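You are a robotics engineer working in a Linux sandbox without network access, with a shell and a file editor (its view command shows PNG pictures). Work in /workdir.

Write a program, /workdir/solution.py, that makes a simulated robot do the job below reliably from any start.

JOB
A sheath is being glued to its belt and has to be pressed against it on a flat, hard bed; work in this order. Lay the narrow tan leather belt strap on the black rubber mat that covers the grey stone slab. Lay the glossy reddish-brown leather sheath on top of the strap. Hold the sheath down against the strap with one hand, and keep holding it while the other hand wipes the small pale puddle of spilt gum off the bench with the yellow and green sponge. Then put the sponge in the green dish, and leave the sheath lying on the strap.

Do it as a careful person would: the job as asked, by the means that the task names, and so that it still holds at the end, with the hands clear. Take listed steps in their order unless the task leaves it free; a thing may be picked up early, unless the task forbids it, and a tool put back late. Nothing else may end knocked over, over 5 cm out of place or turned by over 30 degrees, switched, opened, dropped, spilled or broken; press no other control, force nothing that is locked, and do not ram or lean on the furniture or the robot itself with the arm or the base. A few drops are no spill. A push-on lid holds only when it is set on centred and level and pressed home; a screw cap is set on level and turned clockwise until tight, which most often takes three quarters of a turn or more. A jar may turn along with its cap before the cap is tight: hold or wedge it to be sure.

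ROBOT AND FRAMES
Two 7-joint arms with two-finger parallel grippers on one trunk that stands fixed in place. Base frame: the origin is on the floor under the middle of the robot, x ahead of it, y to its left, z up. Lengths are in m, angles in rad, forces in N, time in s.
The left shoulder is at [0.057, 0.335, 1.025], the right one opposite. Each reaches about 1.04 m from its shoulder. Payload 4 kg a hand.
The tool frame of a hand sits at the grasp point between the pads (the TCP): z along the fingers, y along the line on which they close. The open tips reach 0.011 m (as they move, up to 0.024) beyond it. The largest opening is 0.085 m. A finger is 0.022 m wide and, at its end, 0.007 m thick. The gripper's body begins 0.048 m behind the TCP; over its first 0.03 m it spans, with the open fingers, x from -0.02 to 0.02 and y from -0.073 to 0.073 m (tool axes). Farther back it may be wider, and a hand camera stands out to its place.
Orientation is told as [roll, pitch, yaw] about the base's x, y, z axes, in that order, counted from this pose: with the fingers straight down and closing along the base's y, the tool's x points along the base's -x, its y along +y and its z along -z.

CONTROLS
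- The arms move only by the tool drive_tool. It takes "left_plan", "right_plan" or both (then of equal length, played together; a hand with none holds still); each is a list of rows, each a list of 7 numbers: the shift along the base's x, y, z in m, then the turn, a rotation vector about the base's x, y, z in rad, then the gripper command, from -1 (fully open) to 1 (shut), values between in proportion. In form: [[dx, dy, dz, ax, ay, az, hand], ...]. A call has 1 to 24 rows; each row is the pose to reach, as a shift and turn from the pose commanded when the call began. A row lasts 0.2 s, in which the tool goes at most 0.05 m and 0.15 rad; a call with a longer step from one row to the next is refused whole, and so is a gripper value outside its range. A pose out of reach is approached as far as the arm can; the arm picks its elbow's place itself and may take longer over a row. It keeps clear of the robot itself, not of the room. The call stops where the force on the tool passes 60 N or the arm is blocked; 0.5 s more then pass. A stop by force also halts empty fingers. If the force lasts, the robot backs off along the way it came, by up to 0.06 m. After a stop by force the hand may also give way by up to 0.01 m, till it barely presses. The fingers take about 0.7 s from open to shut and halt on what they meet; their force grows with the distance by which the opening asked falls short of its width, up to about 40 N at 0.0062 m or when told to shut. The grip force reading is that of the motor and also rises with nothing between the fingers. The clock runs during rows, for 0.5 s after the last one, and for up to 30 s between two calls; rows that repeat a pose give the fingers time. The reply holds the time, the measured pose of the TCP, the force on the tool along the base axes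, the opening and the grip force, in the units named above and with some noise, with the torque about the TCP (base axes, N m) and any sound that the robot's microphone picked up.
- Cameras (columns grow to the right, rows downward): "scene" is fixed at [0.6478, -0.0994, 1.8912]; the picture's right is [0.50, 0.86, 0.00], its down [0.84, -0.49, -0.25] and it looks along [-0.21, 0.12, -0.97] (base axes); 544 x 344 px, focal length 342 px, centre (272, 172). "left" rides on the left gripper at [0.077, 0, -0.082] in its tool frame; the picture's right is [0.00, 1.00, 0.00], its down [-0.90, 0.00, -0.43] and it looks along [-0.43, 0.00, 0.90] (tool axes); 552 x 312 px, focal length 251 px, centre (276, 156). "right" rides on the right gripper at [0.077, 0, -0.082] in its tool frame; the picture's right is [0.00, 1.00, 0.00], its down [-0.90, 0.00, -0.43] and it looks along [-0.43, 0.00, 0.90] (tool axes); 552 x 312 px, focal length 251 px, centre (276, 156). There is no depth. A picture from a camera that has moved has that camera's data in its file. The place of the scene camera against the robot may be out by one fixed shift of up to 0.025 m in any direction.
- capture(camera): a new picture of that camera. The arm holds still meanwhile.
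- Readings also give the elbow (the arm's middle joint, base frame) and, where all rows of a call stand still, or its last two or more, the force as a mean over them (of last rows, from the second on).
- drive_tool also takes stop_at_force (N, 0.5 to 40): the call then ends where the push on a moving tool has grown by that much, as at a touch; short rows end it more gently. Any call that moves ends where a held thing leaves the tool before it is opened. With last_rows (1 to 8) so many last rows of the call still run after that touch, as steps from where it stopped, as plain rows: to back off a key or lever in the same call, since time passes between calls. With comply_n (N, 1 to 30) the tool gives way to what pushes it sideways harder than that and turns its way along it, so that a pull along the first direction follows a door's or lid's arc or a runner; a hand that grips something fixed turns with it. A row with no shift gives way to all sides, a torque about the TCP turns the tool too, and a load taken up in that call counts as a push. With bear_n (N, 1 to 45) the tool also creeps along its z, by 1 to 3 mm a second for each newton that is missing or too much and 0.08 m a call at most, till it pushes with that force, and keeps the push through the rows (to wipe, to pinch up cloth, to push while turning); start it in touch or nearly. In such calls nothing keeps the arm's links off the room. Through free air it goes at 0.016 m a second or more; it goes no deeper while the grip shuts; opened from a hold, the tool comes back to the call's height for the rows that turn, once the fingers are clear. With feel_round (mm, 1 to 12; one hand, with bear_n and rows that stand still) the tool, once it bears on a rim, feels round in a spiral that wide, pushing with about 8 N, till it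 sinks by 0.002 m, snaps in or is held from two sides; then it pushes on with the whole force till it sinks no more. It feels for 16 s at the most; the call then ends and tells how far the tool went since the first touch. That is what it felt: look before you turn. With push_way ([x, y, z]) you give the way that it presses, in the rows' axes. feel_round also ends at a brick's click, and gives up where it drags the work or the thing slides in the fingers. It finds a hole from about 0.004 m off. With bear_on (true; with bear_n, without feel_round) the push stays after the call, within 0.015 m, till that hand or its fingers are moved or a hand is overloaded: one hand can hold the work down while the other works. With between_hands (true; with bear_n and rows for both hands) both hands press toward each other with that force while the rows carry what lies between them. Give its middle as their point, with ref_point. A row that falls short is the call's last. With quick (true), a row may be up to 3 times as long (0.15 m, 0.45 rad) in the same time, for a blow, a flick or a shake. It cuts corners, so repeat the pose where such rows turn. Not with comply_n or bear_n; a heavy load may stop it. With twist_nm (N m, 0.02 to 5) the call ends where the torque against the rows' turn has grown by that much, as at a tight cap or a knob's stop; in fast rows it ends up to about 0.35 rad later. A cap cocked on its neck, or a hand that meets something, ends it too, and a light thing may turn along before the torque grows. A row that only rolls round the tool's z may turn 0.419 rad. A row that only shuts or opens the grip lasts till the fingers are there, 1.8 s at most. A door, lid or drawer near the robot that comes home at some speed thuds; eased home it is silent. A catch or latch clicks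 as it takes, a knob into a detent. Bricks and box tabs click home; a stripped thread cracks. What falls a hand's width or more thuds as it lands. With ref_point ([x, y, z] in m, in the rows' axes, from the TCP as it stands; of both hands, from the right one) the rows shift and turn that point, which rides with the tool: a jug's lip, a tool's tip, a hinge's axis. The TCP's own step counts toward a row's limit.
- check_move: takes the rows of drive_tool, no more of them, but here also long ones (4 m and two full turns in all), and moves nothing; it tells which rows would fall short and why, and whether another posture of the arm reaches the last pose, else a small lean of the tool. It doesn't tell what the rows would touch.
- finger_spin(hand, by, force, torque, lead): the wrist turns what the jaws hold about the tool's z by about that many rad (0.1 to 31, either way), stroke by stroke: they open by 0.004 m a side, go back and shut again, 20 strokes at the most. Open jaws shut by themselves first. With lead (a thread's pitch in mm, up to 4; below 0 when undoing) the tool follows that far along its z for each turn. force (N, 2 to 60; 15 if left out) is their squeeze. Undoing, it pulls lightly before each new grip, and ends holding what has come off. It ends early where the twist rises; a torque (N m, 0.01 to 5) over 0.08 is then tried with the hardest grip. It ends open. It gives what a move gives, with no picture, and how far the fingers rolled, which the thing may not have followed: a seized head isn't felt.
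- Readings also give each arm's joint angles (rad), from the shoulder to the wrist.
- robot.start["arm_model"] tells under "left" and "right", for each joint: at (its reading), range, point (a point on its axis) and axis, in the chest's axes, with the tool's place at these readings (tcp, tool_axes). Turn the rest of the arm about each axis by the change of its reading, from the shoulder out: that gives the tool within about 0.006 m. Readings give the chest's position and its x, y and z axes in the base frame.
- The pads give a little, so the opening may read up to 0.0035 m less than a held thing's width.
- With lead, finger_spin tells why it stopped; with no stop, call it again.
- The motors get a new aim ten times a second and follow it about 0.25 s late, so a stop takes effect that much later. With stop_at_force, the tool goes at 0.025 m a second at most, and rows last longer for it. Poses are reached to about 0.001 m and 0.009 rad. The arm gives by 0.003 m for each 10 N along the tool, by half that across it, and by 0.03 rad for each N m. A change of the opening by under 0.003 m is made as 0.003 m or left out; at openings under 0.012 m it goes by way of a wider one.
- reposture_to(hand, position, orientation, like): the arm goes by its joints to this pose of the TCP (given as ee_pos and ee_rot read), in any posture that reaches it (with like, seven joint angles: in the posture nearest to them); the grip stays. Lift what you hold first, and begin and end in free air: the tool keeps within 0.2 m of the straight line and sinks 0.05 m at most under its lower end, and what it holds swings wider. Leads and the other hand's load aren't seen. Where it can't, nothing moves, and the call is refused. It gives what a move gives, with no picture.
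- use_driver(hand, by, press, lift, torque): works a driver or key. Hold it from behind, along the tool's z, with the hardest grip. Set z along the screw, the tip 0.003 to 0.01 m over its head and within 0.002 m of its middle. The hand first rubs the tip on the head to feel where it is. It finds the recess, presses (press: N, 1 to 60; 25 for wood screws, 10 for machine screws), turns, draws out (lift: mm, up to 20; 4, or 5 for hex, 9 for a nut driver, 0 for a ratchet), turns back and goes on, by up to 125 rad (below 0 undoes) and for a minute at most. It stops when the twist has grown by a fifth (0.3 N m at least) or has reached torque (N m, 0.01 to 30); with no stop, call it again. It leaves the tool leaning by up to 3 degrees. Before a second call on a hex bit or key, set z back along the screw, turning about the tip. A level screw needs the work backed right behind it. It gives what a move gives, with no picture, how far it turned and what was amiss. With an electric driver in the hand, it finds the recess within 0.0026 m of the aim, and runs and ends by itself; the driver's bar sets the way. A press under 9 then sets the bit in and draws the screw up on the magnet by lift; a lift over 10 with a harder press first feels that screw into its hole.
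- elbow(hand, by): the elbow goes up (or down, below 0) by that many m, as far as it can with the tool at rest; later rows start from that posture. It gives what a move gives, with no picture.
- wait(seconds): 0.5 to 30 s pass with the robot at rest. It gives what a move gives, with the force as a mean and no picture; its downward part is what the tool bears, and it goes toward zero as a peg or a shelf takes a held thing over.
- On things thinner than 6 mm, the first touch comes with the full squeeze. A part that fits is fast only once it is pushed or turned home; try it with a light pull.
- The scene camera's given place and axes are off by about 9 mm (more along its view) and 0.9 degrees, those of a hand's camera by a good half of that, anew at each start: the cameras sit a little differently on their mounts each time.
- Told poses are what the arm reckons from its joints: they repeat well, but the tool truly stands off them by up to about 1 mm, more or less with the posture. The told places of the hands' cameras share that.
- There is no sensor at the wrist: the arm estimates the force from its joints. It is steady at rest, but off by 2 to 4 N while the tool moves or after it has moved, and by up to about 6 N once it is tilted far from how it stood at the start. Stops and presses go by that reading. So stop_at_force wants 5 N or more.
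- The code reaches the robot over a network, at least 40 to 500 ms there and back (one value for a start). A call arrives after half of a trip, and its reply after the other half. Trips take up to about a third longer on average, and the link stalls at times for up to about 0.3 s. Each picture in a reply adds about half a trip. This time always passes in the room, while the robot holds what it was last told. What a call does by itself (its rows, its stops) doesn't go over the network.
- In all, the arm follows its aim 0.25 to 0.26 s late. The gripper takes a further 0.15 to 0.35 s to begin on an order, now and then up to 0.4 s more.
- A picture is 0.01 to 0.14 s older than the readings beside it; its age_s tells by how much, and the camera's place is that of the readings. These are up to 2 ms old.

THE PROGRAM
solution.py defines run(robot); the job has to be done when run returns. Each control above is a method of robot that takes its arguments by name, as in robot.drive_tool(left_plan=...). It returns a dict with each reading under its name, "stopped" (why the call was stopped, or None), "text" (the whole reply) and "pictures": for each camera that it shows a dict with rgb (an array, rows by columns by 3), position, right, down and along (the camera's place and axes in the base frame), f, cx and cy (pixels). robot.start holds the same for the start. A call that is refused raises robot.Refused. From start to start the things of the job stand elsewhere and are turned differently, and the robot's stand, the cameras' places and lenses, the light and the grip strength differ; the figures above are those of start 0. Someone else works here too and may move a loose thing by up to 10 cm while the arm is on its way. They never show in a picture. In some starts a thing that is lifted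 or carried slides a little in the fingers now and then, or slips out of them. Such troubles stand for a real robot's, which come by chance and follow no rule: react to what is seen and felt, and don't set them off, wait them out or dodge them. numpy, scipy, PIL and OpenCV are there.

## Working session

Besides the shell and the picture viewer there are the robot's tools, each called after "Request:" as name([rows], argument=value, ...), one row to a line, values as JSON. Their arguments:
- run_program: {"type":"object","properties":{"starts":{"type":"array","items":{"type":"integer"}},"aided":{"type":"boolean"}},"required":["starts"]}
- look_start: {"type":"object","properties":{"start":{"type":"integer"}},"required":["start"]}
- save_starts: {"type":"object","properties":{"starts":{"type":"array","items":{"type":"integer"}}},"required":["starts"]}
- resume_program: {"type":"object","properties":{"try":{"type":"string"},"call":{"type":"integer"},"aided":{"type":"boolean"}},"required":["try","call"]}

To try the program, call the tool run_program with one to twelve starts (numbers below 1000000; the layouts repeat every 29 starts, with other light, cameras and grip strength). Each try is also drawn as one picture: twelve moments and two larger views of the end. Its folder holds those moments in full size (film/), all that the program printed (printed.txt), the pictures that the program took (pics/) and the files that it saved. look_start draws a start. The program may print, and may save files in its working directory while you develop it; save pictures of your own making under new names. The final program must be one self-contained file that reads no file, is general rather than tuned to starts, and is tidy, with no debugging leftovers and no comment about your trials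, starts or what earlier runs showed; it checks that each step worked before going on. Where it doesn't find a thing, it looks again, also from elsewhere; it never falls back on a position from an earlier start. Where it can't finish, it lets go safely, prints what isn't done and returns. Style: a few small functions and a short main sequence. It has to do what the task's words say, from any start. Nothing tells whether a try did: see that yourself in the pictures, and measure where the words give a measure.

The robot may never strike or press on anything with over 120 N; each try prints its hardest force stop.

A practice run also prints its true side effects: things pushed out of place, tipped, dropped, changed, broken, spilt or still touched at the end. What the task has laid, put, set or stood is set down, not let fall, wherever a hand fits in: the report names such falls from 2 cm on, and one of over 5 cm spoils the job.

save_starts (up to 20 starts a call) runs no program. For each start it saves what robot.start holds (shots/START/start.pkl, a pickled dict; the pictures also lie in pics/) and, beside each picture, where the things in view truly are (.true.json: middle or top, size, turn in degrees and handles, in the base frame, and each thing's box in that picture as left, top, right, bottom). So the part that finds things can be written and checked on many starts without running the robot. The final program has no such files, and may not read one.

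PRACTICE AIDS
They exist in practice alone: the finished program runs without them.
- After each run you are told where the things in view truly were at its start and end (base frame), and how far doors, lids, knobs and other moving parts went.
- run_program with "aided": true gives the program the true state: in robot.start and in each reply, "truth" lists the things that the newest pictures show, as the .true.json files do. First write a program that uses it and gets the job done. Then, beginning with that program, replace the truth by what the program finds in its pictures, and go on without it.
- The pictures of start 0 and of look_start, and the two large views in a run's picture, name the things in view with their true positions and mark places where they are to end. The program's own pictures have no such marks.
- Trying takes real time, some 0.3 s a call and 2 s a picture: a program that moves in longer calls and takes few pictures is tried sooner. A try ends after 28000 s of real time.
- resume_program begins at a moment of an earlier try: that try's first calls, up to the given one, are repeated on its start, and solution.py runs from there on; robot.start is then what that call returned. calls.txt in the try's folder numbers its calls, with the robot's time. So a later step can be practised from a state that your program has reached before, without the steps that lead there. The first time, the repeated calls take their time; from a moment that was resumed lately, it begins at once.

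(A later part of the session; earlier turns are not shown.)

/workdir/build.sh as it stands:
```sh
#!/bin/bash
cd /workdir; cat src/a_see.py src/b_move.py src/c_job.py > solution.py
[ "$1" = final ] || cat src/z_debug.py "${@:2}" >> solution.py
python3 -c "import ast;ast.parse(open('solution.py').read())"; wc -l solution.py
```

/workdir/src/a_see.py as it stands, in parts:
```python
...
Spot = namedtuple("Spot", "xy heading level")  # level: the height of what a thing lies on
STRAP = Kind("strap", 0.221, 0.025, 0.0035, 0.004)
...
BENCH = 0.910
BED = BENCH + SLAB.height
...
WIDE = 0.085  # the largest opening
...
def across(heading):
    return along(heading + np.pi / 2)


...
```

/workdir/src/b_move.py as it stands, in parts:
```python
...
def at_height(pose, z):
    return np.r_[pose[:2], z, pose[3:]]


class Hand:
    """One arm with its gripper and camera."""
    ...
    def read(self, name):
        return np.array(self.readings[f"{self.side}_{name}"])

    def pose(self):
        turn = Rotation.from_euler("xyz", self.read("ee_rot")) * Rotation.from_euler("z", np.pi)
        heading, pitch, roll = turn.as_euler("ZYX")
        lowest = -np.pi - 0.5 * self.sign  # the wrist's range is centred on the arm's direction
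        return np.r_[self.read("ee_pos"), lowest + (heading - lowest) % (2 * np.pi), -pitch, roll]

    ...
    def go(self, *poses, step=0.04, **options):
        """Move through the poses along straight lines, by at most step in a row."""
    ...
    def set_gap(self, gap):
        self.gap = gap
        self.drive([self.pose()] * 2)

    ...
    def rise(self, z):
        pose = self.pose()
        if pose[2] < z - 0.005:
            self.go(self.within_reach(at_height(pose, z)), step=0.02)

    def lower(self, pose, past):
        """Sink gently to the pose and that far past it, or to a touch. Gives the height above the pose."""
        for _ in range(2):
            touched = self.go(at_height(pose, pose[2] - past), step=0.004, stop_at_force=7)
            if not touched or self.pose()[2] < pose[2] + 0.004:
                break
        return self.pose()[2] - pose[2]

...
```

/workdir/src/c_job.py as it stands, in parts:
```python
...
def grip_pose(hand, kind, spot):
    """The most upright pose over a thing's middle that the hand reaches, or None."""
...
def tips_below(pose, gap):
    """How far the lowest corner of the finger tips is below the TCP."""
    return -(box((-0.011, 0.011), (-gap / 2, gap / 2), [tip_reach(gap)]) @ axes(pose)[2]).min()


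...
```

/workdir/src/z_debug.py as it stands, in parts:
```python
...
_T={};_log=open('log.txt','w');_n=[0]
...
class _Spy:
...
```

Request:
run_program(starts=[8,13,17,18,22,23], aided=true)

```text
start 8: the program ran to its end; ended at 294 s after 158 calls; force stops 0; side effects: none; picture: runs/017_start8/film.png
truly, at the start (base frame, m): leather strap middle [0.559, 0.01, 0.912], turned 180.0 degrees; pounding mat middle [0.622, -0.335, 0.948], turned -179.0 degrees; russet sheath middle [0.56, 0.08, 0.919], turned 180.0 degrees; sponge middle [0.681, -0.079, 0.926]; green dish middle [0.48, 0.353, 0.922], turned -23.0 degrees; glue bottle middle [0.711, 0.334, 0.929], turned -171.0 degrees; pack of chalk middle [0.665, -0.239, 0.963], turned 175.0 degrees; bag of blue beads middle [0.78, 0.159, 0.93]; pack of tracing film middle [0.685, -0.232, 0.955], turned -178.0 degrees; granite slab middle [0.625, -0.33, 0.927], turned 180.0 degrees; conditioner jar middle [0.817, 0.058, 0.937], turned 166.0 degrees
truly, at the end (base frame, m): pounding mat middle [0.623, -0.335, 0.948], turned -179.0 degrees; russet sheath middle [0.615, -0.346, 0.964], turned 180.0 degrees; sponge middle [0.482, 0.35, 0.936]; green dish middle [0.48, 0.353, 0.922], turned -23.0 degrees; yellow note middle [0.246, 0.63, 0.92], its own corners [[0.295, 0.66, 0.91], [0.195, 0.657, 0.91], [0.197, 0.599, 0.91], [0.297, 0.602, 0.91]], 87% lying open; leg cord middle [0.347, 0.704, 0.912]; granite slab middle [0.625, -0.33, 0.927], turned 180.0 degrees; pack of chalk middle [0.666, -0.239, 0.963], turned 175.0 degrees; pack of tracing film middle [0.686, -0.232, 0.955], turned -178.0 degrees; long sheath middle [0.17, 0.685, 0.921], turned -169.0 degrees; yellow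 note middle [0.675, 0.551, 0.911], its own corners [[0.698, 0.606, 0.91], [0.617, 0.563, 0.911], [0.653, 0.496, 0.91], [0.734, 0.539, 0.91]], 100% lying open; nylon sheath middle [0.412, 0.847, 0.921], turned -88.0 degrees; press ram middle [0.59, -0.635, 1.123], slid to 0.0 (shut 0.0, open 0.023); glue bottle middle [0.711, 0.334, 0.929], turned -171.0 degrees
truly, parts that move: press ram slides from 0 (shut) to 23 (open) mm: 0 at the start, 0 to 0 on the way, 0 at the end
trying again: the strap has slipped from the fingers
trying again: the sheath has slipped from the fingers
trying again: the sheath has slipped from the fingers
trying again: the sponge has slipped from the fingers

start 13: the program ran to its end; ended at 460 s after 211 calls; force stops 0; side effects: none; picture: runs/017_start13/film.png
truly, at the start (base frame, m): leather strap middle [0.559, 0.11, 0.912], turned -180.0 degrees; pounding mat middle [0.622, -0.235, 0.948], turned -179.0 degrees; russet sheath middle [0.487, 0.212, 0.919], turned -2.0 degrees; sponge middle [0.689, 0.048, 0.926]; green dish middle [0.509, 0.359, 0.922], turned 8.0 degrees; pack of chalk middle [0.665, -0.139, 0.963], turned 175.0 degrees; granite slab middle [0.625, -0.23, 0.927], turned -180.0 degrees; pack of tracing film middle [0.685, -0.132, 0.955], turned -178.0 degrees; glue bottle middle [0.71, 0.434, 0.929], turned -171.0 degrees; press ram middle [0.59, -0.535, 1.123], slid to 0.0 (shut 0.0, open 0.023); bag of red beads middle [0.794, 0.018, 0.926]; bag of blue beads middle [0.78, 0.259, 0.93]
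truly, at the end (base frame, m): leather strap middle [0.616, -0.252, 0.953], turned -180.0 degrees; pounding mat middle [0.623, -0.235, 0.948], turned -179.0 degrees; russet sheath middle [0.612, -0.251, 0.964], turned -1.0 degrees; sponge middle [0.51, 0.356, 0.936]; green dish middle [0.509, 0.359, 0.922], turned 8.0 degrees; granite slab middle [0.625, -0.23, 0.927], turned -180.0 degrees; press ram middle [0.59, -0.535, 1.123], slid to 0.0 (shut 0.0, open 0.023); yellow note middle [0.246, 0.73, 0.92], its own corners [[0.295, 0.76, 0.91], [0.195, 0.757, 0.91], [0.196, 0.699, 0.91], [0.296, 0.702, 0.91]], 87% lying open; pack of chalk middle [0.666, -0.139, 0.963], turned 175.0 degrees; pack of tracing film middle [0.686, -0.132, 0.955], turned -178.0 degrees; leg cord middle [0.346, 0.804, 0.912]; glue bottle middle [0.71, 0.434, 0.929], turned -171.0 degrees; yellow note middle [0.675, 0.651, 0.911], its own corners [[0.698, 0.706, 0.91], [0.617, 0.663, 0.911], [0.652, 0.596, 0.91], [0.734, 0.639, 0.91]], 100% lying open; long sheath middle [0.169, 0.785, 0.921], turned -169.0 degrees
truly, parts that move: press ram slides from 0 (shut) to 23 (open) mm: 0 at the start, 0 to 0 on the way, 0 at the end
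trying again: the strap has slipped from the fingers
trying again: the strap has slipped from the fingers
trying again: the strap has slipped from the fingers
trying again: the sheath has slipped from the fingers
trying again: the sheath has slipped from the fingers
trying again: the sheath has slipped from the fingers
trying again: the sponge has slipped from the fingers

start 17: the program ran to its end; ended at 368 s after 172 calls; force stops 0; side effects: none; picture: runs/017_start17/film.png
truly, at the start (base frame, m): leather strap middle [0.609, 0.11, 0.912], turned 180.0 degrees; pounding mat middle [0.672, -0.235, 0.948], turned -179.0 degrees; russet sheath middle [0.56, 0.168, 0.919], turned -175.0 degrees; sponge middle [0.694, 0.013, 0.926]; green dish middle [0.534, 0.487, 0.922], turned 141.0 degrees; granite slab middle [0.675, -0.23, 0.927], turned 180.0 degrees; pack of chalk middle [0.715, -0.139, 0.963], turned 175.0 degrees; pack of tracing film middle [0.735, -0.132, 0.955], turned -178.0 degrees; press ram middle [0.64, -0.535, 1.123], slid to 0.0 (shut 0.0, open 0.023)
truly, at the end (base frame, m): leather strap middle [0.609, -0.077, 0.946], turned -89.0 degrees; pounding mat middle [0.672, -0.235, 0.948], turned -179.0 degrees; russet sheath middle [0.56, 0.168, 0.919], turned -175.0 degrees; sponge middle [0.694, 0.013, 0.926]; green dish middle [0.534, 0.487, 0.922], turned 141.0 degrees; yellow note middle [0.296, 0.73, 0.92], its own corners [[0.345, 0.76, 0.91], [0.245, 0.757, 0.91], [0.247, 0.699, 0.91], [0.347, 0.702, 0.91]], 87% lying open; granite slab middle [0.675, -0.23, 0.927], turned 180.0 degrees; press ram middle [0.64, -0.535, 1.123], slid to 0.0 (shut 0.0, open 0.023); leg cord middle [0.397, 0.804,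 0.912]; pack of chalk middle [0.715, -0.139, 0.963], turned 175.0 degrees; long sheath middle [0.22, 0.785, 0.921], turned -169.0 degrees; pack of tracing film middle [0.735, -0.132, 0.955], turned -178.0 degrees
truly, parts that move: press ram slides from 0 (shut) to 23 (open) mm: 0 at the start, 0 to 0 on the way, 0 at the end
trying again: the strap has slipped from the fingers
trying again: the strap has been moved
trying again: the strap has been moved
trying again: the strap has been moved
trying again: the strap has been moved
trying again: the strap has been moved
trying again: the strap has been moved
trying again: the strap has been moved
trying again: the strap has been moved
trying again: the strap has been moved
trying again: the strap has been moved
trying again: the strap has been moved
stopped, as too many tries have failed; not done: lay the strap on the mat, lay the sheath on the strap, hold the sheath down, wipe up the gum, put the sponge in the dish, leave the sheath on the strap

start 18: the program ran to its end; ended at 320 s after 177 calls; force stops 0; side effects: none; picture: runs/017_start18/film.png
truly, at the start (base frame, m): leather strap middle [0.559, 0.11, 0.912], turned 180.0 degrees; pounding mat middle [0.622, -0.235, 0.948], turned -179.0 degrees; russet sheath middle [0.56, 0.18, 0.919], turned 180.0 degrees; sponge middle [0.68, 0.008, 0.926]; green dish middle [0.559, 0.415, 0.922], turned 97.0 degrees; pack of chalk middle [0.665, -0.139, 0.963], turned 175.0 degrees; pack of tracing film middle [0.685, -0.132, 0.955], turned -178.0 degrees; granite slab middle [0.625, -0.23, 0.927], turned 180.0 degrees; glue bottle middle [0.711, 0.434, 0.929], turned -171.0 degrees; bag of blue beads middle [0.78, 0.259,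 0.93]
truly, at the end (base frame, m): pounding mat middle [0.622, -0.235, 0.948], turned -179.0 degrees; russet sheath middle [0.617, -0.251, 0.962], turned -179.0 degrees; sponge middle [0.559, 0.412, 0.936]; green dish middle [0.559, 0.415, 0.922], turned 97.0 degrees; granite slab middle [0.625, -0.23, 0.927], turned 180.0 degrees; press ram middle [0.59, -0.535, 1.123], slid to 0.0 (shut 0.0, open 0.023); pack of chalk middle [0.665, -0.139, 0.963], turned 175.0 degrees; pack of tracing film middle [0.685, -0.132, 0.955], turned -178.0 degrees; glue bottle middle [0.711, 0.434, 0.929], turned -171.0 degrees; yellow note middle [0.676, 0.651, 0.911], its own corners [[0.698, 0.706, 0.91], [0.617, 0.663, 0.911], [0.653, 0.596, 0.91], [0.734, 0.639, 0.91]], 100% lying open
truly, parts that move: press ram slides from 0 (shut) to 23 (open) mm: 0 at the start, 0 to 0 on the way, 0 at the end; lace box lid turns from 0 (shut) to 140 (open) degrees: -0 at the start, -0 to -0 on the way, -0 at the end
trying again: the strap has slipped from the fingers
trying again: the strap has slipped from the fingers
trying again: the sheath has slipped from the fingers
trying again: the sheath has slipped from the fingers
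trying again: the sponge has slipped from the fingers

start 22: the program ran to its end; ended at 408 s after 198 calls; force stops 0; side effects: none; picture: runs/017_start22/film.png
truly, at the start (base frame, m): leather strap middle [0.609, 0.06, 0.912], turned 180.0 degrees; pounding mat middle [0.672, -0.285, 0.948], turned -179.0 degrees; russet sheath middle [0.61, 0.13, 0.919], turned 180.0 degrees; sponge middle [0.687, -0.01, 0.926]; green dish middle [0.561, 0.266, 0.922], turned 111.0 degrees; pack of chalk middle [0.715, -0.189, 0.963], turned 175.0 degrees; granite slab middle [0.675, -0.28, 0.927], turned 180.0 degrees; pack of tracing film middle [0.735, -0.182, 0.955], turned -178.0 degrees
truly, at the end (base frame, m): pounding mat middle [0.673, -0.285, 0.948], turned -179.0 degrees; russet sheath middle [0.662, -0.299, 0.964], turned -178.0 degrees; sponge middle [0.563, 0.262, 0.936]; green dish middle [0.561, 0.266, 0.922], turned 111.0 degrees; granite slab middle [0.675, -0.28, 0.927], turned 180.0 degrees; pack of chalk middle [0.716, -0.189, 0.963], turned 175.0 degrees; pack of tracing film middle [0.736, -0.182, 0.955], turned -178.0 degrees; press ram middle [0.64, -0.585, 1.123], slid to 0.0 (shut 0.0, open 0.023)
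truly, parts that move: press ram slides from 0 (shut) to 23 (open) mm: 0 at the start, 0 to 0 on the way, 0 at the end; lace box lid turns from 0 (shut) to 140 (open) degrees: -0 at the start, -0 to -0 on the way, -0 at the end
trying again: the strap has slipped from the fingers
trying again: the strap has slipped from the fingers
trying again: the sheath has slipped from the fingers
trying again: the right hand has fallen short
trying again: the sheath has slipped from the fingers

start 23: the program ran to its end; ended at 254 s after 167 calls; force stops 0; side effects: none; picture: runs/017_start23/film.png
truly, at the start (base frame, m): leather strap middle [0.609, 0.06, 0.912], turned 180.0 degrees; pounding mat middle [0.672, -0.285, 0.948], turned -179.0 degrees; russet sheath middle [0.61, 0.13, 0.919], turned 180.0 degrees; sponge middle [0.748, -0.027, 0.926]; green dish middle [0.578, 0.323, 0.922], turned -25.0 degrees; pack of chalk middle [0.715, -0.189, 0.963], turned 175.0 degrees; granite slab middle [0.675, -0.28, 0.927], turned 180.0 degrees; pack of tracing film middle [0.735, -0.182, 0.955], turned -178.0 degrees
truly, at the end (base frame, m): leather strap middle [0.609, 0.087, 0.912], turned -179.0 degrees; pounding mat middle [0.672, -0.285, 0.948], turned -179.0 degrees; russet sheath middle [0.612, 0.134, 0.919], turned 180.0 degrees; sponge middle [0.748, -0.027, 0.926]; green dish middle [0.578, 0.323, 0.922], turned -25.0 degrees; yellow note middle [0.296, 0.68, 0.92], its own corners [[0.345, 0.71, 0.91], [0.245, 0.707, 0.91], [0.247, 0.649, 0.91], [0.347, 0.652, 0.91]], 87% lying open; leg cord middle [0.397, 0.754, 0.912]; long sheath middle [0.22, 0.735, 0.921], turned -169.0 degrees; granite slab middle [0.675, -0.28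, 0.927], turned 180.0 degrees; pack of chalk middle [0.715, -0.189, 0.963], turned 175.0 degrees; pack of tracing film middle [0.735, -0.182, 0.955], turned -178.0 degrees; press ram middle [0.64, -0.585, 1.123], slid to 0.0 (shut 0.0, open 0.023)
truly, parts that move: press ram slides from 0 (shut) to 23 (open) mm: 0 at the start, 0 to 0 on the way, 0 at the end; press lever turns from 0 (shut) to 26 (open) degrees: -0 at the start, -0 to -0 on the way, -0 at the end
trying again: stopped in row 2 (right hand): the held thing left the tool; the commanded pose is now the measured one
trying again: the fingers have missed the strap
trying again: the fingers have missed the strap
trying again: the fingers have missed the strap
trying again: the fingers have missed the strap
trying again: the fingers have missed the strap
trying again: the fingers have missed the strap
trying again: the fingers have missed the strap
trying again: the fingers have missed the strap
trying again: the fingers have missed the strap
trying again: the fingers have missed the strap
trying again: the fingers have missed the strap
stopped, as too many tries have failed; not done: lay the strap on the mat, lay the sheath on the strap, hold the sheath down, wipe up the gum, put the sponge in the dish, leave the sheath on the strap
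```

```bash
cd /workdir && cat > tools/f.sh <<'E'
grep -v "capture\| l 1 \[0.3[67]" $1/log.txt | sed 's/ tilt None//; s/stopped in row//; s/(right hand)//; s/; the commanded.*//; s/rot \[[^,]*, [^,]*,/h/; s/gap 0.0/g/' | cut -c1-130
E
chmod +x tools/f.sh; tools/f.sh runs/017_start17 | sed -n '22,42p'; echo; tools/f.sh runs/017_start23 | sed -n '8,36p'; echo; tools/f.sh runs/017_start22 | grep -n "" | sed -n '128,150p'; grep -h GUMLEFT runs/017_*/log.txt; tools/f.sh runs/017_start18 | grep "FIND" | tail -16 | grep "strap\|sheath"
```

```text
21 t50 r 3 [0.6073, -0.0864, 1.048] h -1.58] F [-1.2, -0.5, 0.3] g716 0.0  
23 t55 r 14 [0.5639, 0.1093, 1.0996] h 3.14] F [0.0, 0.4, 2.2] g852 0.1  
   FIND strap hand None q0.27/1.00 q0.87/0.91  true [0.609, -0.078, 0.946] tilt 18
25 t60 r 11 [0.3707, -0.2501, 1.1602] h -3.14] F [0.4, 1.0, 0.0] g852 0.1  
   FIND strap scene [ 0.612 -0.068] 86 0.910 q0.38/1.00 q0.89/1.00 ERR 10.4 -2.2 -5.5 true [0.609, -0.078, 0.946] tilt 18
27 t67 r 15 [0.6078, -0.1181, 1.0999] h -1.66] F [-0.9, -0.6, 0.3] g852 0.0  
   FIND strap hand [ 0.61  -0.084] -90 0.951 q0.31/1.00 q0.70/1.00 ERR 5.9 0.9 -0.5 true [0.609, -0.078, 0.946] tilt 18
29 t72 r 12 [0.5579, 0.0963, 1.1509] h 3.14] F [-2.0, -0.7, -0.2] g852 0.0  
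31 t77 r 16 [0.6099, -0.0843, 1.0298] h -1.56] F [0.1, -0.2, 0.9] g44 0.0  
   FIND strap hand [ 0.61 -0.1 ] -89 0.951 q0.68/0.66 q0.83/0.97 ERR 21.9 0.6 0.0 true [0.609, -0.078, 0.946] tilt 18
33 t80 r 1 [0.6098, -0.0827, 1.031] h -1.56] F [-0.4, 1.2, 0.1] g44 0.0  
34 t84 r 18 [0.6096, -0.0842, 0.9667] h -1.55] F [-0.7, -0.8, 6.3] g444 0.8  
35 t85 r 1 [0.6096, -0.0842, 0.9667] h -1.55] F [-0.5, -1.0, 4.3] g444 0.4  
   FIND strap hand [0.608 0.001] -88 0.910 q0.88/0.50 q0.27/0.71 ERR -79.1 0.7 0.5 true [0.609, -0.078, 0.946] tilt 18
37 t89 r 2 [0.6094, -0.0843, 0.9646] h -1.55] F [1.2, -0.7, 0.1] g604 0.0  
38 t90 r 3 [0.6092, -0.0841, 1.0104] h -1.55] F [-0.4, 0.4, -0.9] g604 0.2  
40 t93 r 4 [0.6114, -0.135, 1.1415] h -1.57] F [-0.7, -1.0, 0.4] g852 0.0  
   FIND strap hand [ 0.61  -0.084] -90 0.951 q0.30/1.00 q0.68/1.00 ERR 6.9 0.9 -0.5 true [0.609, -0.077, 0.946] tilt 18
42 t99 r 13 [0.5573, 0.0968, 1.1495] h -3.14] F [-0.8, 0.0, 0.4] g852 0.2  
44 t104 r 16 [0.6102, -0.0841, 1.0311] h -1.56] F [0.0, 0.8, -0.5] g444 0.1  
   FIND strap hand [ 0.61 -0.1 ] -90 0.951 q0.71/0.67 q0.84/0.97 ERR 22.9 0.8 -0.5 true [0.609, -0.077, 0.946] tilt 18

8 t20 r 10 [0.5519, 0.0852, 1.1002] h 3.14] F [-0.6, -0.6, -0.1] g851 0.0  
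   FIND strap hand [0.609 0.059] -0 0.910 q0.89/1.00 q0.45/1.00 ERR 0.0 -1.0 -0.5 true [0.609, 0.06, 0.912] tilt 0
10 t23 r 5 [0.6084, 0.0594, 0.9909] h 3.14] F [-0.8, -2.4, -0.7] g441 0.0  
   FIND strap hand [0.614 0.059] -0 0.910 q0.88/0.94 q0.47/0.71 ERR 5.0 -1.0 -0.5 true [0.609, 0.06, 0.912] tilt 0
12 t25 r 1 [0.6098, 0.0575, 0.9888] h 3.13] F [-0.3, -1.5, -0.1] g441 0.0  
13 t29 r 17 [0.6091, 0.059, 0.932] h 3.14] F [-0.6, -1.9, 3.1] g441 0.1   17 : touch
14 t30 r 1 [0.6092, 0.0594, 0.9343] h 3.14] F [-0.3, -0.5, 0.2] g441 0.0  
   FIND strap hand [0.609 0.06 ] -0 0.910 q0.73/0.83 q0.18/0.52 ERR 0.0 0.0 -0.5 true [0.609, 0.06, 0.912] tilt 0
16 t33 r 2 [0.6099, 0.059, 0.937] h 3.14] F [-1.0, -1.1, 1.6] g 34.1   2 : the held thing left the tool
17 t35 r 2 [0.61, 0.0589, 0.9368] h 3.14] F [-0.4, -0.8, 2.0] g301 0.1  
18 t36 r 3 [0.6094, 0.0588, 0.9811] h 3.14] F [-2.1, -1.7, -2.5] g301 0.1  
20 t38 r 2 [0.6042, 0.0551, 1.0113] h 3.14] F [-0.5, -2.0, -1.5] g301 0.1  
21 t40 r 3 [0.5595, 0.0588, 1.0996] h 3.13] F [0.7, -1.4, -0.7] g847 0.0  
   FIND strap hand [0.609 0.086] 0 0.910 q0.82/1.00 q0.38/1.00 ERR 0.0 -1.0 -0.5 true [0.609, 0.087, 0.912] tilt 0
23 t42 r 5 [0.6088, 0.0866, 0.9907] h -3.14] F [-1.2, -2.2, 0.8] g448 0.1  
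   FIND strap hand [0.613 0.086] 0 0.910 q0.85/0.98 q0.44/0.75 ERR 4.0 -1.0 -0.5 true [0.609, 0.087, 0.912] tilt 0
25 t45 r 1 [0.6093, 0.0858, 0.9892] h -3.14] F [-0.7, -1.5, -1.2] g448 0.1  
26 t48 r 17 [0.6088, 0.0861, 0.9404] h -3.13] F [0.9, -2.5, -0.4] g448 0.1   15 : touch
27 t50 r 5 [0.6089, 0.0864, 0.9403] h -3.13] F [0.7, -1.7, -0.2] g448 0.1   4 : touch
28 t50 r 1 [0.6085, 0.0859, 0.9416] h -3.13] F [0.0, -0.8, -0.9] g448 0.1  
   FIND strap hand [0.609 0.087] 0 0.910 q0.69/0.85 q0.17/0.57 ERR 0.0 -0.0 -0.5 true [0.609, 0.087, 0.912] tilt 0
30 t53 r 2 [0.6081, 0.086, 0.9417] h -3.13] F [1.3, -0.3, 0.3] g 33.3  
31 t55 r 2 [0.6081, 0.086, 0.9417] h -3.13] F [1.2, -0.4, 0.5] g301 0.0  
32 t56 r 3 [0.6083, 0.0859, 0.987] h -3.13] F [-1.3, -0.1, -3.3] g301 0.1  
34 t58 r 2 [0.6035, 0.0816, 1.0113] h -3.13] F [-0.7, -0.2, -1.4] g301 0.0  
35 t60 r 3 [0.559, 0.0858, 1.0995] h -3.13] F [0.9, -0.6, 0.5] g851 0.2  
   FIND strap hand [0.609 0.086] 0 0.910 q0.84/1.00 q0.38/1.00 ERR 0.0 -1.0 -0.5 true [0.609, 0.087, 0.912] tilt 0
37 t62 r 4 [0.5533, 0.0852, 0.9891] h -3.13] F [-0.5, 0.6, -1.6] g441 0.0  
   FIND strap hand [0.615 0.086] 0 0.910 q0.80/0.66 q0.39/0.49 ERR 6.0 -1.0 -0.5 true [0.609, 0.087, 0.912] tilt 0

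128:132 t286 r 16 [0.3698, -0.25, 1.1606] h 3.14] F [1.6, 1.0, -1.0] g853 0.0  
129:   FIND sheath scene [ 0.641 -0.357] 44 0.951 q0.45/0.95 q0.65/0.95 ERR -4.9 -11.3 -1.5 true [0.637, -0.345, 0.963] tilt 2
130:134 t292 r 10 [0.6053, -0.3916, 1.141] h -2.38] F [1.6, 1.0, -0.7] g853 0.1  
131:   FIND sheath hand [ 0.637 -0.348] 44 0.951 q0.82/0.90 q0.93/0.88 ERR -2.2 -2.2 -0.5 true [0.637, -0.345, 0.963] tilt 2
132:136 t295 r 5 [0.6365, -0.3477, 1.031] h -2.37] F [-0.1, -0.2, -0.4] g619 0.0  
133:   FIND sheath hand [ 0.63  -0.352] 43 0.951 q0.59/0.97 q0.91/0.83 ERR -10.2 -0.5 -2.0 true [0.637, -0.345, 0.963] tilt 2
134:138 t297 r 1 [0.6365, -0.3463, 1.0309] h -2.39] F [0.8, 1.1, -0.2] g619 0.1  
135:139 t302 r 18 [0.6356, -0.3472, 0.9721] h -2.39] F [0.7, 1.2, 2.2] g624 1.0   18 : touch
136:140 t302 r 1 [0.6358, -0.3471, 0.975] h -2.39] F [0.3, 0.6, -0.1] g619 0.1  
137:   FIND sheath hand [ 0.637 -0.348] 45 0.951 q0.28/0.83 q0.95/0.58 ERR -2.2 -1.5 1.0 true [0.637, -0.345, 0.963] tilt 2
138:142 t306 r 2 [0.6356, -0.3467, 0.9749] h -2.39] F [-0.1, 0.7, -0.9] g432 20.4  
139:143 t307 r 2 [0.6352, -0.3467, 1.0] h -2.39] F [0.3, 0.9, -1.0] g432 20.5  
140:144 t308 r 3 [0.604, -0.3295, 1.0009] h -2.39] F [0.6, 0.7, -1.2] g432 20.9  
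141:145 t310 r 6 [0.6604, -0.3705, 0.9988] h -3.13] F [-1.9, -0.1, -2.0] g432 20.9  
142:   FIND strap hand [ 0.66 -0.3 ] 1 0.951 q0.00/-0.00 q0.98/0.57 ERR 4.0 -1.1 0.0 true [0.656, -0.299, 0.953] tilt 0
143:147 t313 r 3 [0.66, -0.301, 1.0015] h -3.14] F [0.6, 0.1, -1.1] g432 20.2  
144:148 t316 r 10 [0.6602, -0.2999, 0.9768] h -3.14] F [0.0, -0.1, 0.1] g432 20.5   9 : touch
145:149 t317 r 2 [0.6602, -0.2999, 0.9768] h -3.14] F [0.3, -0.1, -0.1] g595 0.1  
146:150 t319 r 3 [0.6602, -0.2999, 1.0214] h -3.14] F [0.6, 1.4, 0.3] g595 0.0  
147:151 t321 r 4 [0.6106, -0.3005, 1.1438] h -3.14] F [2.2, 1.5, -1.0] g853 0.0  
148:   FIND sheath hand [ 0.66  -0.301] 2 0.951 q0.78/0.90 q0.97/0.90 ERR -2.0 -2.0 0.0 true [0.662, -0.299, 0.964] tilt 0
149:153 t325 r 4 [0.6596, -0.2999, 1.0365] h -3.13] F [0.4, 0.8, -0.6] g 15.3  
150:154 t326 r 2 [0.6596, -0.2998, 1.0363] h -3.13] F [0.4, 0.8, -0.5] g 15.5  
   GUMLEFT None min -0.16
   GUMLEFT None min -0.16
   GUMLEFT None min -0.17
   GUMLEFT None min -0.16
   FIND sheath hand [ 0.617 -0.253] 1 0.951 q0.42/1.00 q0.88/1.00 ERR -0.0 -2.0 0.0 true [0.617, -0.251, 0.962] tilt 179
```

```bash
cd /workdir && tools/f.sh runs/017_start22 | sed -n '84,124p' | grep -v " r 1 \["; echo; tools/f.sh runs/017_start18 | grep -A7 "DROP sheath" | grep "DROP\|FIND\| r 5 "; grep -n "" runs/017_start23/calls.txt | sed -n 18,22p
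```

```text
86 t192 r 13 [0.6636, -0.3012, 0.9999] h -3.13] F [0.5, 0.1, -1.0] g247 20.4  
87 t195 r 11 [0.6636, -0.3003, 0.9749] h -3.13] F [0.3, 0.1, 0.7] g247 20.6   9 : touch
88 t197 r 2 [0.6636, -0.3003, 0.9749] h -3.13] F [0.4, 0.3, 0.3] g411 0.1  
89 t198 r 3 [0.6642, -0.2998, 1.0197] h -3.14] F [0.1, 1.3, -0.6] g411 0.1  
90 t200 r 4 [0.6137, -0.3007, 1.1402] h -3.14] F [2.1, 0.6, -1.9] g853 0.1  
   FIND strap hand [ 0.66 -0.3 ] 2 0.951 q-0.00/0.00 q0.97/1.00 ERR 4.0 -1.1 0.5 true [0.656, -0.299, 0.953] tilt 0
   FIND sheath scene [0.615 0.121] -0 0.910 q0.76/0.93 q0.63/0.92 ERR 5.1 -9.0 -0.5 true [0.61, 0.13, 0.919] tilt 0
93 t208 r 11 [0.5653, 0.1216, 1.1013] h 3.14] F [1.3, -0.1, -2.0] g853 0.1  
   FIND sheath hand [0.609 0.127] 0 0.910 q0.84/0.89 q0.33/0.91 ERR -1.0 -3.0 0.0 true [0.61, 0.13, 0.919] tilt 0
95 t211 r 4 [0.6092, 0.1275, 0.99] h 3.14] F [0.8, 2.0, -0.8] g624 0.1  
   FIND sheath hand [0.609 0.128] 0 0.910 q0.88/0.84 q0.39/0.64 ERR -1.0 -2.0 0.5 true [0.61, 0.13, 0.919] tilt 0
98 t218 r 18 [0.6086, 0.1283, 0.9303] h -3.13] F [0.3, 0.2, -0.3] g624 0.1   18 : touch
   FIND sheath hand [0.609 0.128] -1 0.910 q0.87/0.53 q0.43/0.21 ERR -1.0 -2.0 -1.0 true [0.61, 0.13, 0.919] tilt 0
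101 t222 r 2 [0.6083, 0.1281, 0.9339] h -3.14] F [0.7, 1.0, -1.0] g432 20.8  
102 t224 r 4 [0.6083, 0.1274, 0.9986] h -3.14] F [1.5, 0.7, -2.6] g432 21.3  
103 t227 r 11 [0.6052, 0.0023, 1.0005] h -1.8] F [0.4, 0.4, -1.9] g432 20.3  
   DROP sheath [0.605 0.002 1.    1.337 0.227 0.003]
104 t228 r 5 [0.6037, -0.0213, 0.9994] h -1.56] F [0.2, 0.7, -0.8] g736 0.0  
105 t230 r 2 [0.6037, -0.0213, 0.9994] h -1.56] F [0.2, 0.7, -0.8] g853 0.1  
106 t231 r 3 [0.6036, -0.0222, 1.0441] h -1.56] F [1.2, 1.3, -1.1] g853 0.0  
108 t236 r 14 [0.5593, 0.1271, 1.1] h 3.14] F [2.7, 0.6, 0.1] g853 0.1  
   FIND sheath hand [ 0.608 -0.025] -91 0.910 q0.85/0.88 q0.62/0.77 ERR 8.0 4.1 1.0 true [0.604, -0.017, 0.919] tilt 0
110 t240 r 12 [0.607, -0.0748, 1.1005] h -1.58] F [2.5, 1.8, -1.0] g853 0.0  
   FIND sheath hand [ 0.603 -0.023] -91 0.910 q0.82/0.86 q0.74/0.60 ERR 6.1 -0.9 1.0 true [0.604, -0.017, 0.919] tilt 0
112 t246 r 13 [0.5543, 0.0497, 1.1498] h 3.14] F [0.8, -0.5, -0.2] g853 0.0  
114 t250 r 16 [0.6023, -0.0227, 0.9901] h -1.58] F [0.2, 1.4, -0.1] g624 0.0  
   FIND sheath hand [ 0.603 -0.031] -90 0.910 q0.89/0.80 q0.58/0.48 ERR 14.1 -0.9 1.5 true [0.604, -0.017, 0.919] tilt 0
117 t257 r 19 [0.6027, -0.0228, 0.9285] h -1.58] F [0.1, 1.5, 1.5] g624 0.0   19 : touch
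   FIND sheath hand [ 0.603 -0.023] -91 0.910 q0.86/0.57 q0.40/0.21 ERR 6.1 -0.8 1.0 true [0.604, -0.017, 0.919] tilt 0
120 t261 r 2 [0.6028, -0.0231, 0.9319] h -1.58] F [0.6, 1.9, -0.6] g437 20.8  
121 t263 r 4 [0.6022, -0.0224, 0.998] h -1.58] F [-0.9, 0.5, -1.4] g437 20.6  
122 t265 r 13 [0.626, 0.0473, 0.9983] h -2.27] F [1.7, 0.3, -1.5] g437 20.5  
124 t270 r 17 [0.603, -0.3296, 0.998] h -1.56] F [-0.4, 1.9, -1.3] g437 21.0  
125 t272 r 6 [0.6303, -0.349, 0.9978] h -2.28] F [-0.4, 0.3, -1.7] g437 20.7  
   DROP sheath [ 0.63  -0.349  0.998  0.858  0.004 -0.002]
126 t274 r 5 [0.6389, -0.3545, 0.9977] h -2.53] F [0.1, 0.6, -0.5] g733 0.1  
127 t275 r 2 [0.6389, -0.3545, 0.9979] h -2.53] F [0.1, 0.6, -0.5] g853 0.0  

   DROP sheath [ 0.556 -0.056  1.001  1.573  0.253  0.01 ]
72 t134 r 5 [0.5558, -0.1115, 0.9997] h -1.56] F [-0.7, -3.5, 1.8] g733 0.0  
   FIND sheath hand [ 0.56 -0.07] -89 0.910 q0.84/0.66 q0.73/0.57 ERR 5.1 3.9 0.0 true [0.556, -0.065, 0.95] tilt 17
   FIND sheath hand [ 0.558 -0.092] -90 0.951 q0.77/0.84 q0.80/0.80 ERR 27.0 1.8 -0.5 true [0.556, -0.065, 0.95] tilt 17
   DROP sheath [ 0.556  0.078  1.038  0.247 -0.003 -0.   ]
91 t171 r 5 [0.5554, 0.1066, 1.0376] h 3.14] F [-1.4, -3.7, 1.9] g727 0.1  
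   FIND sheath hand [0.575 0.049] 14 0.910 q0.97/0.97 q0.85/0.88 ERR -2.6 1.9 -0.5 true [0.578, 0.048, 0.917] tilt 179
   FIND sheath hand [0.577 0.046] 15 0.910 q0.96/0.99 q0.72/0.93 ERR -1.5 -2.1 0.0 true [0.578, 0.048, 0.917] tilt 179
18:18 36.0 s drive_tool
19:19 36.8 s drive_tool
20:20 37.7 s drive_tool
21:21 39.5 s drive_tool
22:22 39.5 s capture
```

```bash
cd /workdir && cat > src/x_drag.py <<'E'
def _mk(robot,side):
    h=Hand.__new__(Hand);h.robot,h.side,h.readings=robot,side,dict(robot.start)
    h.sign=1 if side=='left' else -1;h.shoulder=np.array([0.06,0.334*h.sign,1.025]);h.gap=WIDE;h.load=None;h.hang=h.ahead=0;h.misses=0
    h.contrast,h.mount=0,np.zeros(3);return h
def _exp(robot):
    h=_mk(robot,'right');robot.capture(camera='scene');
    def tr(n):
        robot.capture(camera='scene');robot.capture(camera='right');t=_T[n];print(n,t['centre'],t.get('yaw'),t.get('tilt'),[ (k,_T[k]['centre']) for k in _T if 'pack' in k or k=='russet sheath']);return t
    for f in (4,8):
        h.go(at_height(h.pose(),1.1));t=tr('leather strap')
        level=BED if t['centre'][2]>.94 else BENCH
        spot=Spot(np.array(t['centre'][:2]),np.radians(t['yaw']),level);p=grip_pose(h,STRAP,spot);h.gap=0;h.go(p);h.set_gap(0)
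        print('high',h.lower(at_height(p,level+.0035+tips_below(p,0)),.01))
        h.go(h.pose()-np.r_[0.03*across(p[3]),0,0,0,0],step=0.006,bear_n=f,push_way=[0,0,-1]);print(h.pose(),h.read('contact_force'))
        h.rise(1.05);h.gap=WIDE;tr('leather strap')
def run(robot): _exp(_Spy(robot))
E
./build.sh dev src/x_drag.py
```

```text
778 solution.py
```

Request:
resume_program(try="017_start23", call=22, aided=true)

```text
start 23: the program ran to its end; ended at 62 s after 21 calls; force stops 0; side effects: none; picture: runs/018_start23/film.png
truly, at the start (base frame, m): leather strap middle [0.609, 0.06, 0.912], turned 180.0 degrees; pounding mat middle [0.672, -0.285, 0.948], turned -179.0 degrees; russet sheath middle [0.61, 0.13, 0.919], turned 180.0 degrees; sponge middle [0.748, -0.027, 0.926]; green dish middle [0.578, 0.323, 0.922], turned -25.0 degrees; pack of chalk middle [0.715, -0.189, 0.963], turned 175.0 degrees; granite slab middle [0.675, -0.28, 0.927], turned 180.0 degrees; pack of tracing film middle [0.735, -0.182, 0.955], turned -178.0 degrees
truly, at the end (base frame, m): leather strap middle [0.611, 0.036, 0.912], turned -179.0 degrees; pounding mat middle [0.672, -0.285, 0.948], turned -179.0 degrees; russet sheath middle [0.61, 0.13, 0.919], turned 180.0 degrees; sponge middle [0.748, -0.027, 0.926]; green dish middle [0.578, 0.323, 0.922], turned -25.0 degrees; pack of chalk middle [0.715, -0.189, 0.963], turned 175.0 degrees; pack of tracing film middle [0.735, -0.182, 0.955], turned -178.0 degrees; bag of red beads middle [0.844, -0.032, 0.926]; conditioner jar middle [0.867, 0.108, 0.937], turned 166.0 degrees; bag of blue beads middle [0.83, 0.209, 0.93]; yellow note middle [0.296, 0.68, 0.92], its own corners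 [[0.345, 0.71, 0.91], [0.245, 0.707, 0.91], [0.247, 0.649, 0.91], [0.347, 0.652, 0.91]], 87% lying open; granite slab middle [0.675, -0.28, 0.927], turned 180.0 degrees; bag of wool pads middle [0.929, -0.1, 0.926]; leg cord middle [0.397, 0.754, 0.912]; glue bottle middle [0.761, 0.384, 0.929], turned -171.0 degrees; long sheath middle [0.22, 0.735, 0.921], turned -169.0 degrees
truly, parts that move: press ram slides from 0 (shut) to 23 (open) mm: 0 at the start, 0 to 0 on the way, 0 at the end; press lever turns from 0 (shut) to 26 (open) degrees: -0 at the start, -0 to -0 on the way, -0 at the end
leather strap [0.609, 0.087, 0.912] -179.0 0 [('russet sheath', [0.61, 0.13, 0.919]), ('pack of chalk', [0.715, -0.189, 0.963]), ('pack of tracing film', [0.735, -0.182, 0.955])]
high -0.0003699677216434383
[0.61  0.059 0.938 0.016 0.124 0.002] [0.4 1.4 4.2]
leather strap [0.611, 0.063, 0.912] -179.0 0 [('russet sheath', [0.61, 0.13, 0.919]), ('pack of chalk', [0.715, -0.189, 0.963]), ('pack of tracing film', [0.735, -0.182, 0.955])]
leather strap [0.611, 0.063, 0.912] -179.0 0 [('russet sheath', [0.61, 0.13, 0.919]), ('pack of chalk', [0.715, -0.189, 0.963]), ('pack of tracing film', [0.735, -0.182, 0.955])]
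high -0.00024097951225265923
[0.612 0.035 0.937 0.022 0.08  0.005] [-0.2  4.4  6.3]
leather strap [0.611, 0.036, 0.912] -179.0 0 [('russet sheath', [0.61, 0.13, 0.919]), ('pack of chalk', [0.715, -0.189, 0.963]), ('pack of tracing film', [0.735, -0.182, 0.955])]
```

Request:
resume_program(try="014_start24", call=27, aided=true)

```text
start 24: the program ran to its end; ended at 78 s after 21 calls; force stops 0; side effects: leather strap was let fall 4 cm into its place; picture: runs/019_start24/film.png
truly, at the start (base frame, m): leather strap middle [0.609, 0.11, 0.912], turned 180.0 degrees; pounding mat middle [0.672, -0.235, 0.948], turned -179.0 degrees; russet sheath middle [0.632, 0.181, 0.919], turned 179.0 degrees; sponge middle [0.744, 0.052, 0.926]; green dish middle [0.552, 0.46, 0.922], turned 66.0 degrees; pack of chalk middle [0.715, -0.139, 0.963], turned 175.0 degrees; granite slab middle [0.675, -0.23, 0.927], turned 180.0 degrees; pack of tracing film middle [0.735, -0.132, 0.955], turned -178.0 degrees
truly, at the end (base frame, m): leather strap middle [0.648, -0.187, 0.953], turned 173.0 degrees; pounding mat middle [0.672, -0.235, 0.948], turned -179.0 degrees; russet sheath middle [0.632, 0.181, 0.919], turned 179.0 degrees; sponge middle [0.744, 0.052, 0.926]; green dish middle [0.552, 0.46, 0.922], turned 66.0 degrees; granite slab middle [0.675, -0.23, 0.927], turned 180.0 degrees; pack of chalk middle [0.715, -0.139, 0.963], turned 175.0 degrees; pack of tracing film middle [0.735, -0.132, 0.955], turned -178.0 degrees; orange cap middle [0.902, -0.21, 1.047], turned -165.0 degrees; spare oil bottle middle [0.902, -0.21, 0.983], turned -165.0 degrees; bag of red beads middle [0.844, 0.018, 0.926]; bag of wool pads middle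 [0.929, -0.05, 0.926]; bag of wooden beads middle [0.945, -0.371, 0.938]; thread spool middle [1.014, -0.209, 1.198], turned 180.0 degrees; lace box lid middle [1.044, -0.149, 1.059], turned to -0.0 degrees (shut 0.0, open 140.0); lace box middle [1.044, -0.15, 0.984], turned 180.0 degrees
truly, parts that move: lace box lid turns from 0 (shut) to 140 (open) degrees: -0 at the start, -0 to -0 on the way, -0 at the end
leather strap [0.647, -0.187, 0.953] 173.0 0 [('russet sheath', [0.632, 0.181, 0.919]), ('pack of chalk', [0.715, -0.139, 0.963]), ('pack of tracing film', [0.735, -0.132, 0.955])]
high 0.00021666911692652668
[ 0.643 -0.217  0.975 -0.116 -0.002 -0.002] [ 0.2 -0.1  0.2]
leather strap [0.647, -0.187, 0.953] 173.0 0 [('russet sheath', [0.632, 0.181, 0.919]), ('pack of chalk', [0.715, -0.139, 0.963]), ('pack of tracing film', [0.735, -0.132, 0.955])]
leather strap [0.647, -0.187, 0.953] 173.0 0 [('russet sheath', [0.632, 0.181, 0.919]), ('pack of chalk', [0.715, -0.139, 0.963]), ('pack of tracing film', [0.735, -0.132, 0.955])]
high 0.00031666911692651567
[ 0.644 -0.214  0.975 -0.123 -0.     0.002] [0.1 2.3 2.3]
leather strap [0.648, -0.187, 0.953] 173.0 0 [('russet sheath', [0.632, 0.181, 0.919]), ('pack of chalk', [0.715, -0.139, 0.963]), ('pack of tracing film', [0.735, -0.132, 0.955])]
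```

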